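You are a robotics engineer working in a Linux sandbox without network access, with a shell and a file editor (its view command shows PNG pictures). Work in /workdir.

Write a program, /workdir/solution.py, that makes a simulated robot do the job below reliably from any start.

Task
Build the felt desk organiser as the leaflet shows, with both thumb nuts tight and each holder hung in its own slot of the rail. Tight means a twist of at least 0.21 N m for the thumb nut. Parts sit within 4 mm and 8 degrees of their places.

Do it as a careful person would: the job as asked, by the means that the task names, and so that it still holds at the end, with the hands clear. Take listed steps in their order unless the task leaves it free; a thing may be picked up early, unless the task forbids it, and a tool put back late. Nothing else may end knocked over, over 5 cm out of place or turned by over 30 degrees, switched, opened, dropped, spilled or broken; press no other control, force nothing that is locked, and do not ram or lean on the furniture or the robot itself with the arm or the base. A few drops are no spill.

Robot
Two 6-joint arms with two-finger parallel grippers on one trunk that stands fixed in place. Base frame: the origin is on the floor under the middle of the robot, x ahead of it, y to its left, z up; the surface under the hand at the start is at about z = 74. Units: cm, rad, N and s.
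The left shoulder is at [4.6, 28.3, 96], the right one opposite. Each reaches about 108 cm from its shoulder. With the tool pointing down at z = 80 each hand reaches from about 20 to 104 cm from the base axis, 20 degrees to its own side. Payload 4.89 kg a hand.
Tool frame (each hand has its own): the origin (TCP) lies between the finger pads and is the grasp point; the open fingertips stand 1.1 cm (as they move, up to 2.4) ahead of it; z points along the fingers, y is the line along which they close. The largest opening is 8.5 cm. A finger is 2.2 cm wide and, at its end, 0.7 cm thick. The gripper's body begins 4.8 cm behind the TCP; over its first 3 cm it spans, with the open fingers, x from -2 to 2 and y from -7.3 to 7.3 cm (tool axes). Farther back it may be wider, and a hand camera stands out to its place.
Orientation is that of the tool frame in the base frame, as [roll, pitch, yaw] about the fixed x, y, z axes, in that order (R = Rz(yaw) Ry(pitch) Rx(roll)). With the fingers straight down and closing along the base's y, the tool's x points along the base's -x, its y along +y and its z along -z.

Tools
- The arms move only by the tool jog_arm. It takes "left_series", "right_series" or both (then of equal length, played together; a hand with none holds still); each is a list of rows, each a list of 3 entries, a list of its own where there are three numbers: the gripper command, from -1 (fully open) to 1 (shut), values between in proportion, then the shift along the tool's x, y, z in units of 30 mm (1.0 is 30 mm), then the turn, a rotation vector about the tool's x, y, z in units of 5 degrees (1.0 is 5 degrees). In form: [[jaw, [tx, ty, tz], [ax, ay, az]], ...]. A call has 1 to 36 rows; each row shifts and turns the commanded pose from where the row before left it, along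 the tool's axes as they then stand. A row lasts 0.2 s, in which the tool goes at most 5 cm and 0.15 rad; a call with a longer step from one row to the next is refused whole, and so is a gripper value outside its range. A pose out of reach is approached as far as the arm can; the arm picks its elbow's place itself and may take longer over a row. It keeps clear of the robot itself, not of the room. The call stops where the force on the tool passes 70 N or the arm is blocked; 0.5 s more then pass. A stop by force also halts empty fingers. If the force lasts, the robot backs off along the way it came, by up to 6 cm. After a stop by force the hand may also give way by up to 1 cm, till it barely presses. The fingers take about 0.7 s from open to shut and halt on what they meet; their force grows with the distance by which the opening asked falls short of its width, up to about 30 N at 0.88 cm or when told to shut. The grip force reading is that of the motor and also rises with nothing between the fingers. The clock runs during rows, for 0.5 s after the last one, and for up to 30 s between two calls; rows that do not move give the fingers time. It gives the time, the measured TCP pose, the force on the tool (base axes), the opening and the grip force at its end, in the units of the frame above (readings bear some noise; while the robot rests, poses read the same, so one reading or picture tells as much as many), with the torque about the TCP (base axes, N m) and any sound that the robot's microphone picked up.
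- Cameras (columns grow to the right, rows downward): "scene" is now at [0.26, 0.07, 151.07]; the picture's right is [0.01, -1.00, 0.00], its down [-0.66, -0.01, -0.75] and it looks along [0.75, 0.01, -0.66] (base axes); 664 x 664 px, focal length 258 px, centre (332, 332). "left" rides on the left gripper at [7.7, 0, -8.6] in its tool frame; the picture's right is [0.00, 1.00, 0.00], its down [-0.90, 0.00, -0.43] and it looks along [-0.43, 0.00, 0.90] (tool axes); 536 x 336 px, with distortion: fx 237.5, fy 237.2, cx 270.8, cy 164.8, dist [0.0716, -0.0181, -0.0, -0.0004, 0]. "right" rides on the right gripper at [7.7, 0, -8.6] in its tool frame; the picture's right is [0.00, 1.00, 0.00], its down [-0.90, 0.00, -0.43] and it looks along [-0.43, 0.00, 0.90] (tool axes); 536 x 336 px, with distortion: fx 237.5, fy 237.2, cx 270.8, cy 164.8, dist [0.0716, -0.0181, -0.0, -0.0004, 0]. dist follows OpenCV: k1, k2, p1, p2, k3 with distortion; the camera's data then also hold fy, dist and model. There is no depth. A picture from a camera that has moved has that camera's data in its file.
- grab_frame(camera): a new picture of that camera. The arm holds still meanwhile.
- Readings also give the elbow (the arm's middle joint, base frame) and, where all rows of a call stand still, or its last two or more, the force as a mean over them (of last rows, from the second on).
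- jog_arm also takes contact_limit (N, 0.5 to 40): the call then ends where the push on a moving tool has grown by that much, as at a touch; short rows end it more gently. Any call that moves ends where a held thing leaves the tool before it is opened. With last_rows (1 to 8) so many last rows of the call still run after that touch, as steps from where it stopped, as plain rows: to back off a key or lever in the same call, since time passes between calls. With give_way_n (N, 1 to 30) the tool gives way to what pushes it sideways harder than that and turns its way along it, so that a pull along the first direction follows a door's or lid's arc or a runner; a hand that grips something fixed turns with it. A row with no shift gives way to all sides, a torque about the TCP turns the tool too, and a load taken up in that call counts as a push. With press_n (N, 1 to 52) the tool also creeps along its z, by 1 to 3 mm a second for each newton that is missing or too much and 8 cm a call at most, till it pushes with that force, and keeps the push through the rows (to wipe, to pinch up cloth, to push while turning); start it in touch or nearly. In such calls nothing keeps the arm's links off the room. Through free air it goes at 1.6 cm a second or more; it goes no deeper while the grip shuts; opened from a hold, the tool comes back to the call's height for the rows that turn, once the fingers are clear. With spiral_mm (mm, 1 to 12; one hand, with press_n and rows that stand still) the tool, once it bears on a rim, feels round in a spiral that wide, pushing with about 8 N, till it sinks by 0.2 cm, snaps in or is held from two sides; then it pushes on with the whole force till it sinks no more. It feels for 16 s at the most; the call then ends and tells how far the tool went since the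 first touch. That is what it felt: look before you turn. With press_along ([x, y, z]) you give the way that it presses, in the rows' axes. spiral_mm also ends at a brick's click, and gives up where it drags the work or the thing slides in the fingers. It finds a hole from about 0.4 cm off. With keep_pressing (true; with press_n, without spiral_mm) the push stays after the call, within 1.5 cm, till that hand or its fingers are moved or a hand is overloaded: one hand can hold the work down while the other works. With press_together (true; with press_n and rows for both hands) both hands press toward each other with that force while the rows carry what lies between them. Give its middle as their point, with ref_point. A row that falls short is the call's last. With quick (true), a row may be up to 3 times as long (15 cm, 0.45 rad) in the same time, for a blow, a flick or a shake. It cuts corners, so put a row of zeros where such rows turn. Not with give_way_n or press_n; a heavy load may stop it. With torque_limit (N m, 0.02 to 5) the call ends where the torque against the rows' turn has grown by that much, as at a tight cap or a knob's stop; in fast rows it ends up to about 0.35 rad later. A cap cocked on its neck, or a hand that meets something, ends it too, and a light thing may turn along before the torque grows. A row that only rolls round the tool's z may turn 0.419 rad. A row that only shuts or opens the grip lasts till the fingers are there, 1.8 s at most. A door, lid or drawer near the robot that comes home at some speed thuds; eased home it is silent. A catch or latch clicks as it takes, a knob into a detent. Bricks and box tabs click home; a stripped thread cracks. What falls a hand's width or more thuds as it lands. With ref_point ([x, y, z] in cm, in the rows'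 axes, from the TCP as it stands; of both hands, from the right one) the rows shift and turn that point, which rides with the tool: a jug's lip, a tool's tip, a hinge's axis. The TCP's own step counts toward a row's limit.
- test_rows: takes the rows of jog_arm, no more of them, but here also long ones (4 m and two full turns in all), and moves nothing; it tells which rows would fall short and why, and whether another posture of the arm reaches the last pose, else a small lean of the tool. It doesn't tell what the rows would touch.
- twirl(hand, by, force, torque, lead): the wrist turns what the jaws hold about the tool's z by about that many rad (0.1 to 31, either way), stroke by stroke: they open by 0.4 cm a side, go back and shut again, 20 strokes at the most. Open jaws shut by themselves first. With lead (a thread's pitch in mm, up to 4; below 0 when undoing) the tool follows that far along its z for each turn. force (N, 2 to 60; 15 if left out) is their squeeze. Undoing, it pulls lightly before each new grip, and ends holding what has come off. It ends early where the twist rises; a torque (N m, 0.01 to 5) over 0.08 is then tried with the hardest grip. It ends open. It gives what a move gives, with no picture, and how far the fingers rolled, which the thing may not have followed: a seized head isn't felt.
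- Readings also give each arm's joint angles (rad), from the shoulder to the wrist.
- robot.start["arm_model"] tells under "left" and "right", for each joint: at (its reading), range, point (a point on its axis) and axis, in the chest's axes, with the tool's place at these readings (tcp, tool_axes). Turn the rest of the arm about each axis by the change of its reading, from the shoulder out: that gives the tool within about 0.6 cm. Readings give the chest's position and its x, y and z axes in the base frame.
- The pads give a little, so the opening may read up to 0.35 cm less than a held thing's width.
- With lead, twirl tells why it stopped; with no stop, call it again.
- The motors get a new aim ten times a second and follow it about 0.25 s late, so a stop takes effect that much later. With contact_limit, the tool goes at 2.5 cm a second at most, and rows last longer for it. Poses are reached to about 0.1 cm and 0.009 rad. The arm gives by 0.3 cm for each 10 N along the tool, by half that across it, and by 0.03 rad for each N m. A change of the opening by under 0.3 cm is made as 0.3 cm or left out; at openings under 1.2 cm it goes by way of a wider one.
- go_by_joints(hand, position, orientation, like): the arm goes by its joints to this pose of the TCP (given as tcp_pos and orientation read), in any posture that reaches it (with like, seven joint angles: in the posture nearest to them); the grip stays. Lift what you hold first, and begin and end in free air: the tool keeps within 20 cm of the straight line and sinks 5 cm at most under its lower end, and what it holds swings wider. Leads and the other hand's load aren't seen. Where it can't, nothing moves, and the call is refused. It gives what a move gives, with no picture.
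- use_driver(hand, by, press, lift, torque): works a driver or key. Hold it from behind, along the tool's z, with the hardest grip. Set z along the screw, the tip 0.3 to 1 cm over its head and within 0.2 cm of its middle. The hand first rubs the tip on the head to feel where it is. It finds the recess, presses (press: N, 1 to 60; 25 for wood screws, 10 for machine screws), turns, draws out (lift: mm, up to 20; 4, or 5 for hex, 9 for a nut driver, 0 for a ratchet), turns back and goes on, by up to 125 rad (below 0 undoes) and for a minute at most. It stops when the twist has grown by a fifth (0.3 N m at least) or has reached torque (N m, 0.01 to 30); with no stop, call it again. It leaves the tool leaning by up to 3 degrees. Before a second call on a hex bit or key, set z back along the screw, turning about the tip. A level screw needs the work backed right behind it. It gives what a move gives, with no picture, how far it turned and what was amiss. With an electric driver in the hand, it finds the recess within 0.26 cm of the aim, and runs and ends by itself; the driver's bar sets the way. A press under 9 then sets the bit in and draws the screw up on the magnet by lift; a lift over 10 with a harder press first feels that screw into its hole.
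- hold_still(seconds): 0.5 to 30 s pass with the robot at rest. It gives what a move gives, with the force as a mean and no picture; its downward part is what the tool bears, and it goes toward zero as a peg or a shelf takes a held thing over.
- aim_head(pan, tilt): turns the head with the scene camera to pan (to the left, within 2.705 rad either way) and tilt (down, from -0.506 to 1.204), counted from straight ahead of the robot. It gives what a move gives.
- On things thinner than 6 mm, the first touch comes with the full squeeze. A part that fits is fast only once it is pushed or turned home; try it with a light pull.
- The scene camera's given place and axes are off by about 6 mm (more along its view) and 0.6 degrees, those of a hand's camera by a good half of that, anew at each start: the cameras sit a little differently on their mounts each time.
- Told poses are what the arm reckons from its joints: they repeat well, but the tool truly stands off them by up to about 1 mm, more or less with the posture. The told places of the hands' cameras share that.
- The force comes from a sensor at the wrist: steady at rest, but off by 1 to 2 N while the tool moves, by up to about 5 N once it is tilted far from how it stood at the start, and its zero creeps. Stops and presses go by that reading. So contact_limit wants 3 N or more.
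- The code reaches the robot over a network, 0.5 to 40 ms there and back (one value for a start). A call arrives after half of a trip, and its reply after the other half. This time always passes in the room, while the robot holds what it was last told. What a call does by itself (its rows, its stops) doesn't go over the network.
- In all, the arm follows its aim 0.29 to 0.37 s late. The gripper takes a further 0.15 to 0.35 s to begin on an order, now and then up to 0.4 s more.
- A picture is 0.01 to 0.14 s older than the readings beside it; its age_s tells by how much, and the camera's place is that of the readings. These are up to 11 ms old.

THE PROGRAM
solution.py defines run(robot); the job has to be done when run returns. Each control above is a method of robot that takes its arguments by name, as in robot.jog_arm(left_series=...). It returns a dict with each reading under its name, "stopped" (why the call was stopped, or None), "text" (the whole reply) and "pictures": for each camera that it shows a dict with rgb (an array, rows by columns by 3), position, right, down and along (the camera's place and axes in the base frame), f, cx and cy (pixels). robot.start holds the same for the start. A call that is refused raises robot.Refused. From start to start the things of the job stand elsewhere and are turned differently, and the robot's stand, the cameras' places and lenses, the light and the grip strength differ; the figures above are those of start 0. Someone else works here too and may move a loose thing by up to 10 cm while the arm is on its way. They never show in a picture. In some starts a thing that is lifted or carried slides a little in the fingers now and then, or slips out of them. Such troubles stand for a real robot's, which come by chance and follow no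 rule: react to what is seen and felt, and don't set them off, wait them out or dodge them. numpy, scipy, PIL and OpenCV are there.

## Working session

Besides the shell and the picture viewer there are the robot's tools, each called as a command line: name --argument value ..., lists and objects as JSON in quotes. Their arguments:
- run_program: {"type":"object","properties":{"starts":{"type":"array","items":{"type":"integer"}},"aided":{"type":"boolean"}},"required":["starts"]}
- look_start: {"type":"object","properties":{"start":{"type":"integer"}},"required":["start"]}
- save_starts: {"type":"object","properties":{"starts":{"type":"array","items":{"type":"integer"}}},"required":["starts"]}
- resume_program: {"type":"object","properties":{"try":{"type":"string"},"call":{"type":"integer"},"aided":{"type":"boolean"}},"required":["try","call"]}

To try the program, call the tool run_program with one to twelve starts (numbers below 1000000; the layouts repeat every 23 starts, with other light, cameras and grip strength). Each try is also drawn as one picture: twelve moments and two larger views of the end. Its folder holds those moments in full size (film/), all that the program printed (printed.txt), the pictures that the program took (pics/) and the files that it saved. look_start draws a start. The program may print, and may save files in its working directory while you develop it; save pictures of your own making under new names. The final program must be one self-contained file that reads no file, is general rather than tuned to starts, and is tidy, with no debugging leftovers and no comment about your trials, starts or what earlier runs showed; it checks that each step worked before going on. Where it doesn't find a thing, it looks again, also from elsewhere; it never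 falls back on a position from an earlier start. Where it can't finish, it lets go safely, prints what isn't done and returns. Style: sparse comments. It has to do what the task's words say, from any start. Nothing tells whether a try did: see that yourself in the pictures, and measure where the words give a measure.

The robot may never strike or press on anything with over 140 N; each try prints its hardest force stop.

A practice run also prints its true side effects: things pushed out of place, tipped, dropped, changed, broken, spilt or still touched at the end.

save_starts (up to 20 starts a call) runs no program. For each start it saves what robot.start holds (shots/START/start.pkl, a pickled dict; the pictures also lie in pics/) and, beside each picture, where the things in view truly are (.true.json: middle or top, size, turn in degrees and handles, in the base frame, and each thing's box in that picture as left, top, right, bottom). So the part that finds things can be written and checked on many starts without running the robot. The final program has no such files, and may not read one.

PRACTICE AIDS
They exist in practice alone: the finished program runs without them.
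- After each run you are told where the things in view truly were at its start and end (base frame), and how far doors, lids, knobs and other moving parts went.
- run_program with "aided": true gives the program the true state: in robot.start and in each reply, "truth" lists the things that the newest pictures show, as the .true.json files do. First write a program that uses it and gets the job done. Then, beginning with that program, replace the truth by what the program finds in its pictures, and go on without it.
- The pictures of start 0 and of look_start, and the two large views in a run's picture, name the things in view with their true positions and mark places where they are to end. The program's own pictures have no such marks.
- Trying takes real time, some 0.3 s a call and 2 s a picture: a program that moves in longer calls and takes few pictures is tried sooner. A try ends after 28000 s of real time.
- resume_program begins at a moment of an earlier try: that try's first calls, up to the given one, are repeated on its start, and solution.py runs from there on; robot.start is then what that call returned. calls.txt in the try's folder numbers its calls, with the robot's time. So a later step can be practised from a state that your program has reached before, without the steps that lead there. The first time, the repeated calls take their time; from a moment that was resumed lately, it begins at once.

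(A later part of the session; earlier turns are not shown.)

```bash
cd /workdir; cat dev/src/d_motion.py dev/src/e_looking.py
```

```text
# Moving

CAMERA = pose((7.69, 0, -8.62), np.array([[0, 1, 0], [-0.9028, 0, -0.4301], [-0.4301, 0, 0.9028]]).T)
TOP = Solids.boxes([(40, 140, -150, 150, TABLE - 10, TABLE)])
LINKS = np.array([[0, 0, 6, 4.2], [0, 0, 6, 4.2], [0, 0, 7, 4.4], [0, 0, 19.6, 5.2]])
REACH = 80.6


class Trouble(Exception):
    """A step did not work; it may be tried again."""


class NoWay(Trouble):
    """There is no clear path or no grasp."""


class Lost(Trouble):
    """A part is not where it was believed to be."""

    def __init__(self, part, how):
        super().__init__(f"the {part.name} {how}")
        part.lost = True


class Arm:
    def __init__(self, name):
        self.name, self.side = name, 1 if name == "left" else -1
        self.shoulder = np.array([6.0, 42.0 * self.side, 96.0])
        self.home = pose((50, 42 * self.side, 110), DOWN)
        self.camera, self.width, self.asked = Camera(), 8.5, 8.5
        self.T = self.aim = self.load = self.part = self.hold = self.span = None
        self.shunned = []

    def joints(self, T):
        """The arm's plane (radial, normal), the middle wrist axis, and the wrist's root from the shoulder."""
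        wrist = T[..., :3, 3] - 24.22 * T[..., :3, 2] - self.shoulder
        span = np.maximum(np.hypot(wrist[..., 0], wrist[..., 1]), 13.4)
        heading = np.arctan2(wrist[..., 1], wrist[..., 0]) + self.side * np.arcsin(13.36 / span)
        radial = np.stack([np.cos(heading), np.sin(heading), 0 * heading], -1)
        normal = np.cross(Z, radial)
        axis = np.cross(T[..., :3, 2], normal)
        return radial, normal, axis, wrist - 9.98 * unit(axis)

    def posture(self, T):
        """How far the arm is stretched, the roll of its last joint, and whether it can take the pose."""
        radial, _, axis, root = self.joints(T)
        stretch = np.hypot(dot(root, radial), root[..., 2])
        roll = np.arctan2(dot(T[..., :3, 1], axis), -dot(T[..., :3, 0], axis))
        return stretch, roll, (stretch < REACH) & (dot(root, radial) > 15) & (abs(roll) < 2.97) & (dot(axis, axis) > 0.1)

    def links(self, T):
        radial, normal, axis, root = self.joints(T)
        axis, out = unit(axis), dot(root, radial)
        stretch = np.clip(np.hypot(out, root[..., 2]), 5, 81.6)
        rise = np.arctan2(root[..., 2], out) + np.arccos((42.5 ** 2 + stretch ** 2 - 39.2 ** 2) / (85 * stretch))
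        elbow = 42.5 * (np.cos(rise)[..., None] * radial + np.sin(rise)[..., None] * Z) - 0.7 * self.side * normal
        end = root + 12.66 * self.side * normal
        parts = [(T[..., :3, 3] - 20 * T[..., :3, 2] - self.shoulder, T[..., :3, 2], axis),
                 (root + 4 * axis, axis, normal), (root + 7 * self.side * normal, normal, axis),
                 ((end + elbow) / 2, unit(end - elbow), normal)]
        return Solids(np.stack([pose(self.shoulder + p, np.stack([x, np.cross(z, x), z], -1))
                                for p, z, x in parts], -3), LINKS)

    def solids(self, T=None, loaded=True):
        T = self.T if T is None else T
        solids = self.links(T) + hand_solids(self.width).at(T)
        return solids + self.part.shape.solids.at(T @ self.hold) if self.part and loaded else solids

    def is_home(self):
        return apart(self.T, self.home)[0] < 3

    def can_follow(self, path):
        _, roll, ok = self.posture(path)
        return ok[1:].all() and abs(np.diff(roll)).max() < 1

    def swing(self, A, B, long_way, bulge):
        """A path from A to B that turns about the vertical and keeps within reach."""
        x, y, z, w = Rotation.from_matrix(B[:3, :3] @ A[:3, :3].T).as_quat()
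        yaw = (2 * np.arctan2(z, w) + np.pi) % (2 * np.pi) - np.pi
        yaw -= long_way * np.sign(yaw) * 2 * np.pi
        lean = rotvec(rot(-yaw * Z) @ B[:3, :3] @ A[:3, :3].T)
        t = np.linspace(0, 1, 4 + int((apart(A, B)[0] + 2 * norm(bulge)) / 1.6 + 12 * (abs(yaw) + norm(lean))))[:, None]
        path = pose(A[:3, 3] * (1 - t) + B[:3, 3] * t + np.sin(np.pi * t) * bulge,
                    rot(t * yaw * Z) @ rot(t * lean) @ A[:3, :3])
        path[1:-1] = self.pulled_in(path[1:-1], max(REACH - 1.5, *self.posture(np.array([A, B]))[0]))
        return path

    def pulled_in(self, T, limit=REACH - 0.7):
        for _ in range(3):
            T = pose(-self.joints(T)[0] * np.maximum(self.posture(T)[0] - limit, 0)[..., None]) @ T
        return T

    def routes(self, goal, obstacles, room):
        """Clear paths to the goal as their legs: up, across and down. Short ones that carry over the table lead."""
        start_gap, goal_gap = self.solids(np.array([self.T, goal])).gap(obstacles)
        rises, known = (0, 3, 6, 10, 15, 21, 28), {}

        def upright(T, rise, gap):
            if (id(T), rise) not in known:
                path = straight(T, self.pulled_in(pose(rise * Z) @ T) if rise else T)
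                clear = self.can_follow(path) and self.solids(path).gap(obstacles).min() > min(gap - 0.12, 0.8)
                known[id(T), rise] = path if clear or not rise else None
            return known[id(T), rise]

        bulges = np.array([(0, 0, 0), (-10, 0, 0), (-20, 0, 0), (-12, 14, 0), (-12, -14, 0), (-32, 0, 0),
                           (6, 0, 0)])
        choices = sorted(product(rises, rises, (0, 1), bulges),
                         key=lambda c: c[0] + c[1] + 25 * c[2] + 1.2 * norm(c[3]))
        detours = [(*RNG.choice(rises[:6], 2), RNG.random() < 0.2, RNG.normal((0, 0, 3), (12, 12, 4))) for _ in range(900)]
        passes = [(1.8, 4, choices), (0.9, 4, choices), (0.9, 4, detours[:150])] * bool(self.part)
        passes += [(1.8, 0, choices), (0.7, 0, choices), (0.7, 0, detours)]
        for margin, inland, (first, last, long_way, bulge) in ((*p[:2], c) for p in passes for c in p[2]):
            up, down = upright(self.T, first, start_gap), upright(goal, last, goal_gap)
            if up is None or down is None:
                continue
            path = self.swing(up[-1], down[-1], long_way, bulge)
            if inland:
                border = room(place(path @ self.hold, self.part.shape.middle))
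                if border.min() < min(inland, border[0] - 1, border[-1] - 1):
                    continue
            if not self.can_follow(path) or self.solids(path[::5]).gap(obstacles).min() < min(start_gap, goal_gap, 0.5):
                continue
            steps = np.arange(len(path))
            needed = np.minimum(margin, np.minimum(start_gap - 0.05 + 0.3 * steps + first,
                                                   goal_gap - 0.05 + 0.3 * steps[::-1] + last))
            if (self.solids(path).gap(obstacles) > needed).all():
                yield [leg for leg, needed in ((up, first), (path, True), (down[::-1], last)) if needed]

    def rows(self, poses):
        steps = inv(poses[:-1]) @ poses[1:]
        return [[1 - self.asked / 4.25, (T[:3, 3] / 3).tolist(), (np.degrees(rotvec(T)) / 5).tolist()] for T in steps]


def timed(start, legs, pace):
    """A pose for each row along the legs, each leg eased at both ends; pace is in cm a row."""
    poses = [start[None]]
    for leg in legs:
        leg = np.concatenate([poses[-1][-1:], leg[1:]])
        distance, angle = apart(leg[:-1], leg[1:])
        done = np.r_[0, np.cumsum(np.maximum(distance / pace, angle / min(7.5, 2.5 * pace)) + 1e-6)]
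        t = np.linspace(0, 1, int(1.4 * done[-1]) + 2)[1:]
        at = np.interp((t - 0.4 * np.sin(2 * np.pi * t) / (2 * np.pi)) * done[-1], done, np.arange(len(leg)))
        i = np.minimum(at.astype(int), len(leg) - 2)
        poses.append(between(leg[i], leg[i + 1], at - i))
    return np.concatenate(poses)


class Workbench:
    """The robot and what it believes about the things on the table."""

    def __init__(self, robot):
        self.robot = robot
        self.left, self.right = self.arms = Arm("left"), Arm("right")
        self.parts = {name: Thing(name, shape) for name, shape in SHAPES.items()}
        self.base = self.parts["base"]
        self.fixtures, self.table, self.bare, self.misses = [], None, None, 0
        self.read(robot.start, True)

    def other(self, arm):
        return self.right if arm is self.left else self.left

    def things(self, *but):
        """Everything with a known pose; what is mounted counts as part of the base."""
        return [t for t in self.fixtures + list(self.parts.values())
                if not t.lost and t not in but and t not in self.base.mounted]

    def holder(self, part):
        return next((arm for arm in self.arms if arm.part is part), None)

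    def obstacles(self, arm, *but):
        return TOP + solids_of(self.things(arm.part, *but)) + self.other(arm).solids(loaded=False)

    def room(self, points):
        """How far points are from the table's edge."""
        cells = np.clip(((points[..., :2] - CORNER[:2]) / CELL).round().astype(int), 0, CELLS[:2] - 1)
        return self.bare[cells[..., 0], cells[..., 1]]

    def read(self, reply, anew=False):
        """Takes in a reply. After a stop the robot aims at the pose that it has."""
        for arm in self.arms:
            R = Rotation.from_euler("xyz", reply[arm.name + "_orientation"]).as_matrix()
            arm.T, arm.width = pose(reply[arm.name + "_tcp_pos"], R), reply[arm.name + "_opening"]
            arm.load = np.r_[reply[arm.name + "_ft_force"], reply[arm.name + "_moment"]]
            if anew or reply["stopped"]:
                arm.aim = arm.T
            if arm.part:
                arm.part.T = arm.T @ arm.hold
        for arm in self.arms:
            if arm.part and arm.width < arm.asked + 0.07:
                part, arm.part = arm.part, None
                raise Lost(part, f"slipped out of the {arm.name} hand")
        return reply

    def jog(self, paths, **limits):
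        """Moves one or both arms by the steps between poses, and tells why they were stopped."""
        for i in range(0, max(map(len, paths.values())) - 1, 36):
            pieces = {arm: path[i:i + 37] for arm, path in paths.items()}
            reply = self.robot.jog_arm(**{arm.name + "_series": arm.rows(p) for arm, p in pieces.items()}, **limits)
            for arm, piece in pieces.items():
                arm.aim = arm.aim @ inv(piece[0]) @ piece[-1]
            if self.read(reply)["stopped"]:
                return reply["stopped"]
            for arm in paths:
                distance, angle = apart(arm.aim, arm.T)
                if distance > 1.5 or angle > 5:
                    orientation = Rotation.from_matrix(arm.T[:3, :3]).as_euler("xyz")
                    self.read(self.robot.go_by_joints(hand=arm.name, position=arm.T[:3, 3].tolist(),
                                                      orientation=orientation.tolist()), True)
                    return "it fell short"
        return None

    def glide(self, arm, goal, pace=1.5, **limits):
        return self.jog({arm: timed(arm.T, [straight(arm.T, goal)], pace)}, **limits)

    def feel(self, arm):
        """The steady force and moment on the hand."""
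        self.read(self.robot.hold_still(seconds=1.0))
        return arm.load

    def jaws(self, arm, width):
        arm.asked = float(np.clip(width, 0, 8.5))
        self.jog({arm: np.array([arm.T, arm.T])})

    def find_way(self, arm, goal):
        """A path that is clear of the things and that the robot says it can follow, or None."""
        for legs in islice(arm.routes(goal, self.obstacles(arm), self.room), 40):
            path = timed(arm.aim, legs, 3.2 if arm.part else 4.4)
            rows = arm.rows(path[np.linspace(0, len(path) - 1, min(len(path), 37)).astype(int)])
            if "fall short" not in self.robot.test_rows(**{arm.name + "_series": rows})["text"]:
                return path
        return None

    def travel(self, arm, goal, insist=True):
        distance, angle = apart(arm.T, goal)
        if distance < 0.5 and angle < 1.5:
            return
        other, path = self.other(arm), self.find_way(arm, goal)
        for idle in (other, arm):
            if path is None and insist and not idle.part and goal is not arm.home and not idle.is_home():
                self.withdraw(idle)
                path = self.find_way(arm, goal)
        stopped = "it has no clear way" if path is None else self.jog({arm: path})
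        if stopped:
            arm.shunned += [goal] * insist
            raise NoWay(f"the {arm.name} arm did not get there: {stopped}")

    def withdraw(self, arm):
        self.travel(arm, arm.home)


# Looking

OVERVIEW = [(62, 5, 113, 10, 10), (80, 2, 113, 0, 12), (82, 28, 112, -15, 3), (86, 30, 112, -135, 4),
            (84, 36, 110, -85, 8), (62, 30, 113, -5, 8)]
UNSEEN = fixture_shape([(58, 135, -90, 70, TABLE, TABLE + 20)])
IN_FINGERS = np.array([0.4, 0.06, 0.4, 0.006, 0.04, 0.006])
SETTLED = np.array([0.3, 0.3, 0.03, 0.002, 0.002, 0.01])
PUSHED = np.array([0.6, 0.6, 0.03, 0.001, 0.001, 0.015])
PLAUSIBLE = 0.33


def insight(cameras, edge_sets, blockers):
    """How well each camera pose would tell where the edge sets are, relative to each other."""
    doubt = np.zeros((len(cameras), 3, 3))
    for edges in edge_sets:
        edges = edges[::1 + len(edges) // 150]
        for i, T in enumerate(cameras):
            rays = edges[:, :3] - T[:3, 3]
            x, y, z = (rays @ T[:3, :3]).T
            ok = (z > 5) & (abs(x) < z) & (y > -0.62 * z) & (y < np.where(abs(x) < 0.2 * z, 0.4, 0.1) * z)
            if ok.any():
                ok[ok] = ~blockers.hide(edges[ok, :3], T[:3, 3])
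            across = np.cross(edges[ok, 3:6], unit(rays[ok]))
            distance = norm(rays[ok], axis=1).mean() if ok.any() else 99
            doubt[i] += (EYE + 12 * inv(across.T @ across + 0.01 * EYE)) * distance ** 2
    way = unit(edge_sets[0][:, :3].mean(0) - cameras[:, :3, 3])
    return inv(doubt + 3e4 * way[:, :, None] * way[:, None])


class Lookout(Workbench):
    """Finds the things and keeps their poses up to date."""

    def shoot(self, arm):
        picture = self.robot.grab_frame(camera=arm.name)["pictures"][arm.name]
        return Shot(picture, arm.camera, hand_solids(arm.width)[:-1].at(arm.T) + self.other(arm).solids(loaded=False))

    def look_from(self, arm, T, insist=True):
        """A list with the shot from a tool pose, empty if the arm cannot get there."""
        if arm.asked < 8 and (arm.links(arm.T) + hand_solids(8.5).at(arm.T)).gap(self.obstacles(arm)) > 1:
            self.jaws(arm, 8.5)
        try:
            self.travel(arm, T, insist)
        except NoWay:
            return []
        return [self.shoot(arm)]

    def viewpoints(self, arm, target, distances, keep_out):
        """The free tool poses from which the arm's camera looks at a point."""
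        heading, dip, distance, roll = np.array(list(product(range(0, 360, 15), (10, 22, 35, 50, 65, 82), distances,
                                                             (0, 180)))).T
        R = about(Z, heading) @ about(Y, dip - 64.5) @ DOWN @ CAMERA[:3, :3] @ about(Z, roll)
        tools = pose(target - R[:, :, 2] * distance[:, None], R @ about(X, -9)) @ inv(CAMERA)
        stretch, roll, ok = arm.posture(tools)
        tools = tools[ok & (stretch < REACH - 1) & (abs(roll) < 2.7) & (tools[:, 2, 2] < -0.3)]
        return tools[(arm.links(tools) + hand_solids(8.5).at(tools)).gap(self.obstacles(arm) + keep_out) > 2.2]

    def look_around(self, arm, edge_sets, count, distances=(19, 26), keep_out=NOTHING):
        """Shots by one arm from the places that together show the edge sets best."""
        tools = self.viewpoints(arm, edge_sets[0][:, :3].mean(0), distances, keep_out)
        gain = insight(tools @ CAMERA, edge_sets, solids_of(self.things()) + self.other(arm).solids(loaded=False))
        gain *= np.exp(RNG.normal(size=(len(gain), 1, 1)) * 0.3 * min(self.misses, 2))
        shots, known = [], 1e-5 * EYE
        for _ in range(count + 5):
            if len(shots) == count or not len(tools):
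                break
            distance, angle = apart(tools, arm.T)
            doubt = np.einsum("nii,i->n", inv(known + gain + 2e-4 * (count - len(shots) > 1) * EYE), (1, 1, 0.6))
            best = np.argmin(doubt * (1 + distance / 250 + angle / 500))
            shot = self.look_from(arm, tools[best], False)
            shots, known = shots + shot, known + gain[best] * len(shot)
            distance, angle = apart(tools, tools[best])
            fresh = (distance > 7) | (angle > 90) & (not shot)
            tools, gain = tools[fresh], gain[fresh]
        return shots

    def close_ups(self, edges, count=2, distances=(19, 26)):
        """Shots of some edges by the free arm that is nearest to them, or else by the other."""
        shots = []
        for arm in sorted(self.arms, key=lambda a: norm(a.shoulder - edges[:, :3].mean(0))):
            if not arm.part and len(shots) < count:
                if not self.other(arm).part:
                    self.withdraw(self.other(arm))
                shots += self.look_around(arm, [edges], count - len(shots), distances)
        return shots

    def overview(self):
        shots = []
        for arm in self.arms:
            self.withdraw(self.other(arm))
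            for x, y, z, heading, tilt in OVERVIEW:
                R = about(Z, heading * arm.side) @ about(Y, -tilt) @ DOWN
                shots += self.look_from(arm, arm.pulled_in(pose((x, arm.side * (y + 4) - 4, z) - R @ CAMERA[:3, 3], R)))
        return shots

    def others(self, *but):
        return solids_of(self.things(*but))

    def calibrate(self, shots):
        found = [part for part in self.parts.values() if not part.lost]
        adjust(found, [doubt_of(part) for part in found], shots, solids_of(self.fixtures), (5, 4, 3, 2, 2), True, True)

    def survey(self):
        """Finds every part, the fixtures and the bare places of the table."""
        self.fixtures = [Thing("unseen", UNSEEN, pose())]
        shots = self.overview()
        space = Space(shots)
        self.table = space.table
        self.fixtures = [Thing("leaflet", LEAFLET, T) for T in space.leaflets()]
        plain = [p for p in self.parts.values() if p is self.base or p.shape.colour in HUES]
        for group in (plain, [p for p in self.parts.values() if p not in plain]):
            for part in group:
                value, part.T = search(part.shape, space, self.things())
                part.lost = value < 0.2
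            self.calibrate(shots)
            for part in group:
                if not part.lost:
                    part.T = polish(part.shape, [part.T], shots, self.others(part))[1]
            self.calibrate(shots)
            space = Space(shots, self.table)
        for part in self.parts.values():
            part.shots = [] if part.lost else best_shots(part, shots)
            if part.lost or merit(part, part.shots, self.others(part)) < SURE and not self.confirm(part):
                self.locate(part, shots)
        self.note_fixtures(space)

    def note_fixtures(self, space):
        """Adds the holders that the posts and panels stand in, and whatever else is not bare table."""
        first, second, panel = (self.parts[name] for name in ("first post", "second post", "narrow panel"))
        if min(first.lowest(), second.lowest()) > TABLE + 1:
            a, b = first.T[:2, 3], second.T[:2, 3]
            T = pose((*(a + b) / 2, TABLE), rot(np.arctan2(*(b - a)[::-1]) * Z))
            self.fixtures.append(Thing("peg holder", PEG_HOLDER, T))
        if panel.lowest() > TABLE + 0.3:
            T = pose((*panel.centre()[:2], TABLE), rot(np.arctan2(*panel.T[1::-1, 0]) * Z))
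            self.fixtures.append(Thing("slotted holder", SLOTTED_HOLDER, T))
        known = np.zeros(self.table.shape, np.uint8)
        for corners in solids_of(self.things()).corners():
            cv2.fillConvexPoly(known, cv2.convexHull(np.int32((corners[:, 1::-1] - CORNER[1::-1]) / CELL + 0.5)), 1)
        seen = space.seen.reshape(CELLS)[..., 0] > 2
        odd = (space.ground("wood") < 0.2) & seen & ~np.bool_(cv2.dilate(known, np.ones((11, 11))))
        odd = cv2.morphologyEx(odd * cv2.erode(self.table, np.ones((7, 7))), cv2.MORPH_OPEN, np.ones((3, 3)))
        for outline in cv2.findContours(odd, cv2.RETR_EXTERNAL, cv2.CHAIN_APPROX_SIMPLE)[0]:
            middle, (a, b), angle = cv2.minAreaRect(np.float32(outline[..., ::-1] * CELL + CORNER[:2]))
            if middle[0] < 104:
                shape = fixture_shape([(-a / 2 - 0.3, a / 2 + 0.3, -b / 2 - 0.3, b / 2 + 0.3, 0, 2.5)])
                self.fixtures.append(Thing("stranger", shape, pose((*middle, TABLE), about(Z, angle))))
        self.bare = cv2.distanceTransform(np.uint8(self.table * seen), cv2.DIST_L2, 5) * CELL

    def confirm(self, part, leaning=False):
        """Looks closely at where the part is thought to be, and tells whether it is there."""
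        shots = self.close_ups(part.edges(), 2, (19, 26) if part.shape.radius < 10 else (24, 31))
        if not shots:
            return False
        part.shots = shots + part.shots
        part.move(polish(part.shape, [part.T], best_shots(part, part.shots, 4) + shots, self.others(part), leaning)[1])
        return merit(part, shots, self.others(part)) > 0.48

    def locate(self, part, shots=()):
        """Looks for a part around its last place, then over the whole table."""
        shots, tried = list(shots), []
        for wide in (False, True, True):
            part.lost = True
            if wide:
                shots += self.overview()
            elif not shots:
                around = ring(*part.centre()[:2], TABLE + 2, 9, 40)
                shots += self.close_ups(np.vstack([around, line(around[0, :3], around[0, :3] + 3 * Z)]), 4, (32,))
            space = Space(shots, self.table)
            for leaning in (False, True):
                part.lost = True
                value, T = search(part.shape, space, self.things(), leaning)
                if value > PLAUSIBLE and is_new(part.shape, T, tried, 0.5, 8):
                    tried.append(T)
                    part.move(T)
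                    part.lost, part.shots = False, best_shots(part, shots)
                    if self.confirm(part, leaning):
                        return
        raise Lost(part, "was not found")

    def spread(self, part):
        """The likely errors of a part's pose: it slides between the pads that hold it, or else keeps its place."""
        arm = self.holder(part)
        if not arm:
            return np.diag(np.minimum(doubt_of(part), (0.15, 0.15, 0.06, *[0.1 / max(part.shape.radius, 5)] * 3)))
        R = arm.T[:3, :3]
        spread = block_diag(R, R)
        spread[:3, 3:] = np.cross(R.T, part.centre() - place(arm.T, 1.5 * Z)).T
        return spread * IN_FINGERS

    def follow(self, thing, spread, shots):
        """Moves the thing's pose to where the shots show it, near its last place; tells whether they do."""
        seen, T = track(thing, spread, shots, self.others(thing))
        if seen < 0.45 and len(shots) > 1:
            farther = track(thing, 3 * spread, shots, self.others(thing))
            seen, T = farther if farther[0] > seen + 0.08 else (seen, T)
        if seen > PLAUSIBLE:
            thing.move(T)
        return seen > PLAUSIBLE

    def refit(self, part, shots, with_base=False, doubt=None):
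        """Corrects the pose of a part that is about where it is believed to be; tells whether it was seen."""
        arm, base, before = self.holder(part), self.base, self.base.T
        if with_base and not self.follow(base, np.diag(PUSHED), shots):
            raise Lost(base, "is not where it was")
        if not arm:
            part.move(base.T @ inv(before) @ part.T)
        spread = self.spread(part) if doubt is None else np.diag(doubt)
        if not self.follow(part, spread, shots):
            return False
        if with_base:
            adjust([part, base], [spread @ spread.T, SETTLED], shots, self.others(part, base), (3, 2, 1.5, 1.5),
                   shake=True, careful=True)
        if arm:
            arm.hold = inv(arm.T) @ part.T
        return True
```

```bash
cd /workdir; cat dev/src/f_handling.py
```

```text
# Handling

NEVER, BACK, SPARE = np.inf, 5.0, 0.8
MEETING = np.array([66.0, 0.0, 100.0])


def strain(arm, tools):
    stretch, roll, ok = arm.posture(tools)
    cost = 2.5 * (1 + tools[..., 2, 2]) + 1.5 * ramp(stretch, REACH - 3, REACH) + ramp(abs(roll), 2.5, 2.97)
    for T in arm.shunned:
        cost += 4 * (norm(tools[..., :3, 3] - T[:3, 3], axis=-1) < 11) * ramp(dot(tools[..., :3, :3], T[:3, :3]).sum(-1), 2.6, 3)
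    return np.where(ok & (tools[..., 2, 2] < 0.3), cost, NEVER)


def effort(arm, grasps, way, obstacles, cost=0.0):
    """For each grasp, how awkward it is to take the part along a way and to reach or leave it at the way's end."""
    tools = way[:, None] @ grasps.T
    tools = np.concatenate([tools, tools[-1:] @ pose(-BACK * Z)])
    cost = cost + strain(arm, tools).max(0)
    which = np.flatnonzero(cost < NEVER)
    if len(which):
        low = grasps.hands(which, SPARE).at(tools[-2, which]).lowest() < TABLE + 0.1
        cost[which[low]], which = NEVER, which[~low]
    if len(which):
        hands = grasps.hands(which, SPARE).at(tools[:, which])
        gap = np.minimum(hands.gap(obstacles, 1.0), arm.links(tools[:, which]).gap(obstacles + TOP, 2.0) - 1).min(0)
        cost[which] += np.where(gap > -0.3, 2.5 * ramp(gap, 1.0, 0.1) ** 2 + 24 * ramp(gap, 0.15, -0.3), NEVER)
    return cost


def lowered(T, height=3.0):
    return pose(np.outer((height, 0), Z)) @ T


class Plan:
    """Finds how to get a part to one of some goals: at once, by setting it down, or from hand to hand."""

    def __init__(self, bench, part, ways, allowed=None, keep_out=None):
        self.bench, self.part, self.arms, self.ways = bench, part, bench.arms, ways
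        self.obstacles, grasps, holder = bench.others(part), part.shape.grasps, bench.holder(part)
        if holder:
            grasps = Grasps([(grasps.T, grasps.width, grasps.poor), (inv(holder.hold)[None], [holder.span], [0.0])])
            self.start = np.full((2, len(grasps.T)), NEVER)
            self.start[self.arms.index(holder), -1] = 0
        else:
            self.start = np.array([effort(arm, grasps, lowered(part.T), self.obstacles) for arm in self.arms])
        self.grasps, self.keep_out = grasps, keep_out
        barred = np.where(allowed(grasps.T), 0, NEVER) if allowed else 0
        self.ends = np.array([[effort(arm, grasps, way, keep_out or self.obstacles, barred) for way in ways]
                              or [np.zeros(len(grasps.T))] for arm in self.arms])
        self.holding = np.tile(grasps.poor, (2, 1))
        if holder:
            self.holding[self.arms.index(bench.other(holder)), -1] = NEVER
        self.cost, self.step = self.best_step(must_rest=keep_out is not None)

    def best_step(self, must_rest):
        """The cost of the best plan and its first step: arm, grasp, what to do, and where."""
        finish = self.ends.min(1) + self.holding
        total = self.start + finish
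        a, g = np.unravel_index(total.argmin(), total.shape)
        best = NEVER if must_rest else total[a, g], (self.arms[a], g, "mount", self.ends[a, :, g].argmin())
        if best[0] < 8.5 or self.start.min() == NEVER:
            return best
        best = min(best, self.by_table(finish, must_rest), key=lambda option: option[0])
        if best[0] > 14 and not must_rest:
            best = min(best, self.by_hand(finish), key=lambda option: option[0])
        return best

    def resting_places(self):
        shape, bench = self.part.shape, self.bench
        spots = np.c_[np.mgrid[63:92:1.5, -50:46:1.5].reshape(2, -1).T, np.full(20 * 64, TABLE)]
        crowd = self.obstacles + self.keep_out if self.keep_out else self.obstacles
        space = Solids.boxes([(0, 0, 0, 0, 0, 12)]).at(pose(spots)).gap(crowd, 9.0)
        worth = np.minimum(space, 1.5 * bench.room(spots)) - 0.03 * norm(spots - self.part.centre(), axis=1)
        left, right = (arm.posture(pose(spots + 5 * Z, DOWN))[0] < REACH - 3 for arm in self.arms)
        places, turns = [], about(Z, np.arange(0, 360, 30 if shape.radius < 10 else 15))
        for zone in (left & right, left, right) * 2 + (left & right,):
            spot = spots[np.where(zone, worth, -NEVER).argmax()]
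            worth[norm(spots - spot, axis=1) < 8] = -NEVER
            places.append(pose(spot, turns)[:, None] @ shape.rests)
        kinds = np.tile(np.arange(len(shape.rests)), sum(map(len, places)))
        places = np.concatenate(places).reshape(-1, 4, 4)
        ok = (shape.solids.at(places).gap(crowd) > 1.5) & (bench.room(carry(places, shape.corners)).min(1) > 1.5)
        return places[ok], kinds[ok]

    def by_table(self, finish, must_rest):
        places, kinds = self.resting_places()
        if not len(places):
            return NEVER, None
        grasps, shape = self.grasps, self.part.shape
        above = grasps.hands(slice(None), SPARE).at(shape.rests[:, None] @ grasps.T).lowest() > 0.1
        j, g = np.nonzero(above[kinds])
        at = np.full((2, len(places), len(grasps.T)), NEVER, np.float32)
        at[:, j, g] = [strain(arm, places[j] @ grasps.T[g]) for arm in self.arms]
        fee = 3 + 0.3 * (place(places, shape.weight_at)[:, 2] - TABLE) + 0.01 * apart(places, self.part.T)[0]
        crowd = self.obstacles + self.keep_out if must_rest else self.obstacles
        checked = set()
        while len(checked) < 150:
            stages, onward = [], finish
            for _ in range(3):
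                later = fee + (at + onward[:, None]).min((0, 2))
                stages.append((onward, later))
                onward = np.minimum(finish, self.holding + (at + later[:, None]).min(1))
            via = at + later[:, None]
            total = self.start + self.holding + via.min(1)
            a, g = np.unravel_index(total.argmin(), total.shape)
            if total[a, g] == NEVER:
                break
            chain = [via[a, :, g].argmin()]
            for (onward, _), (_, later) in zip(stages[::-1], stages[-2::-1]):
                b, h = np.unravel_index((at[:, chain[-1]] + onward).argmin(), onward.shape)
                if onward[b, h] < finish[b, h]:
                    chain.append((at[b, :, h] + later).argmin())
            if checked.issuperset(chain):
                return total[a, g], (self.arms[a], g, "set down", places[chain[0]])
            for j in set(chain) - checked:
                at[:, j] = [effort(arm, grasps, lowered(places[j]), crowd) for arm in self.arms]
                checked.add(j)
        return NEVER, None

    def by_hand(self, finish):
        grasps, shape, best = self.grasps, self.part.shape, (NEVER, None)
        R = Rotation.random(500, random_state=RNG).as_matrix()
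        meetings = pose(MEETING - R @ shape.middle, R)
        for a, (giver, taker) in enumerate((self.arms, self.arms[::-1])):
            before, after = self.start[a] + self.holding[a], finish[1 - a]
            gs, hs = (i[cost[i] < NEVER] for cost in (before, after)
                      for i in [np.argsort(cost + RNG.uniform(0, 1.5, len(cost)))[:70]])
            if not len(gs) or not len(hs):
                continue
            hands = grasps.hands(hs, SPARE).at(grasps.T[hs] @ pose(np.outer((0, -2.5, -BACK), Z))[:, None])
            gaps = np.array([hands.gap(hand_solids(grasps.width[g], SPARE).at(grasps.T[g]), 1.0).min(0) for g in gs])
            pairs = before[gs, None] + after[hs] + np.where(gaps > 0.2, 2.5 * ramp(gaps, 1.0, 0.2), NEVER)
            give, take = meetings[:, None] @ grasps.T[gs], meetings[:, None] @ grasps.T[hs]
            total = 4 + pairs + 0.5 * (strain(giver, give)[:, :, None] + strain(taker, take)[:, None])
            for index in np.argsort(total, axis=None)[:3000:6]:
                m, g, h = np.unravel_index(index, total.shape)
                if total[m, g, h] >= best[0]:
                    break
                busy = giver.links(give[m, g]) + hand_solids(grasps.width[gs[g]]).at(give[m, g])
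                tools = take[m, h] @ pose(np.outer((0, -10), Z))
                reaching = taker.links(tools) + hand_solids(8.5)[-3:].at(tools)
                room = self.obstacles + TOP
                if strain(taker, tools).max() < NEVER and min(reaching.gap(busy + room).min(), busy.gap(room)) > 2:
                    best = total[m, g, h], (giver, gs[g], "hand over", (meetings[m], hs[h]))
        return best


class Handler(Lookout):
    """Takes, sets down and hands over parts."""

    def settle(self, arm, goal, within, point=(0, 0, 0)):
        """Creeps on till a point in the tool's frame is where the goal has it."""
        for _ in range(3):
            distance, angle = apart(arm.T, goal, point)
            if distance < within and angle < 6 * within:
                return
            stopped = self.glide(arm, goal, 0.6, contact_limit=8)
            if stopped:
                raise Trouble(f"the {arm.name} hand met something: {stopped}")

    def take(self, arm, part, grasp, width):
        giver = self.holder(part)
        if not giver:
            self.withdraw(self.other(arm))
        obstacles, near = self.obstacles(arm), self.obstacles(arm, part)
        tools = part.T @ grasp @ pose(np.outer((10, 8, 6.5, BACK), -Z))
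        gaps = (arm.links(tools) + hand_solids(width, SPARE).at(tools)).gap(obstacles)
        self.travel(arm, tools[np.argmax(arm.posture(tools)[2] * np.minimum(gaps, 1.0))])
        way = straight(arm.T, part.T @ grasp)
        gaps = np.array([hand_solids(width, spare).at(way).gap(near[1:]).min() for spare in (3, 2, 1.4, SPARE)])
        self.jaws(arm, width + (3, 2, 1.4, SPARE)[np.argmax(np.minimum(gaps, 0.5))])
        self.inspect(arm, part)
        self.glide(arm, part.T @ grasp @ pose(-min(BACK, apart(arm.T, part.T @ grasp)[0]) * Z))
        stopped = self.glide(arm, part.T @ grasp, 0.6, contact_limit=6)
        before = part.T
        if stopped or not self.refit(part, [self.shoot(arm)]) or apart(before, part.T, part.shape.middle)[0] > 0.7:
            self.back_off(arm)
            raise (Trouble if giver else partial(Lost, part))("was not where the fingers came down")
        self.settle(arm, part.T @ grasp, 0.12)
        self.jaws(arm, width - 0.85)
        if not width - 0.45 < arm.width < width + 0.25:
            self.jaws(arm, width + SPARE)
            self.back_off(arm)
            raise (Trouble if giver else partial(Lost, part))("was not gripped as planned")
        if giver:
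            self.let_go(giver)
        arm.part, arm.hold, arm.span, part.shots = part, inv(grasp), width, []

    def inspect(self, arm, part):
        """Checks from just above the part that it is there and is not lying some other way round."""
        shot = self.shoot(arm)
        if not self.refit(part, [shot]) and not self.holder(part):
            raise Lost(part, "is not where it was")
        if part.shots:
            shots, others = best_shots(part, part.shots, 4) + [shot, shot], self.others(part)
            doubt = doubt_of(part)
            value, T = polish(part.shape, [part.T], shots, others, doubt is FREE)
            if is_new(part.shape, T, [part.T], 1.5, 20) and value > best_fit(part.shape, [part.T], shots, others)[0][0]:
                part.T, part.shots = T, part.shots + [shot]
                raise Trouble(f"the {part.name} lies another way round")

    def back_off(self, arm):
        goal = arm.T @ pose(-BACK * Z)
        self.glide(arm, goal if arm.posture(goal)[2] else arm.pulled_in(goal), 1.0)

    def let_go(self, arm):
        arm.part = None
        self.jaws(arm, arm.span + SPARE)
        self.back_off(arm)

    def lift(self, arm):
        """Draws the held part clear of its surroundings, straight up if that is free."""
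        obstacles, heights = self.obstacles(arm), np.arange(0, 24, 0.5)
        aside = about(Z, np.arange(0, 360, 30)) @ X
        best = None
        for way in [Z, -arm.T[:3, 2], *unit(aside + Z), *unit(aside + 0.2 * Z)]:
            path = pose(np.outer(heights, way)) @ arm.T
            gaps = np.where(arm.posture(path)[2], arm.solids(path).gap(obstacles), -NEVER)
            end = np.argmax((gaps > 1.2) | (np.roll(gaps, -1) == -NEVER))
            if end == 0 and gaps[0] > 1.2:
                return
            worth = min(gaps[:end + 1].min() - min(gaps[0], 0) + 0.3, 0) + min(gaps[end] - 0.3, 0)
            if best is None or worth > best[0]:
                best = worth, path[end]
        stopped = self.glide(arm, best[1], 0.8, contact_limit=18)
        if stopped:
            raise Trouble(f"the {arm.part.name} did not come free: {stopped}")

    def set_down(self, arm, T):
        part = arm.part
        self.travel(arm, pose(2 * Z) @ T @ inv(arm.hold))
        self.refit(part, [self.shoot(arm)])
        self.glide(arm, pose(0.6 * Z) @ T @ inv(arm.hold), 0.6, contact_limit=4)
        self.glide(arm, pose(-0.3 * Z) @ T @ inv(arm.hold), 0.12, contact_limit=4)
        part.T = at_height(part.shape, levelled(part.shape, part.T)[0], 0)
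        self.let_go(arm)

    def put_aside(self, arm):
        """Sets the held part down anywhere, to be looked for afresh."""
        part = arm.part
        self.advance(Plan(self, part, [], keep_out=NOTHING))
        part.lost = True

    def advance(self, plan):
        """Does the plan's first step, short of mounting; returns the arm if the part is now ready for that."""
        if plan.cost == NEVER:
            raise NoWay(f"no way to handle the {plan.part.name}")
        (arm, g, action, where), part, grasps = plan.step, plan.part, plan.grasps
        if not arm.part:
            self.take(arm, part, grasps.T[g], grasps.width[g])
        if action == "mount":
            return arm
        self.lift(arm)
        if action == "set down":
            self.set_down(arm, where)
        else:
            self.withdraw(self.other(arm))
            self.travel(arm, where[0] @ inv(arm.hold))
            self.take(self.other(arm), part, grasps.T[where[1]], grasps.width[where[1]])
        return None
```

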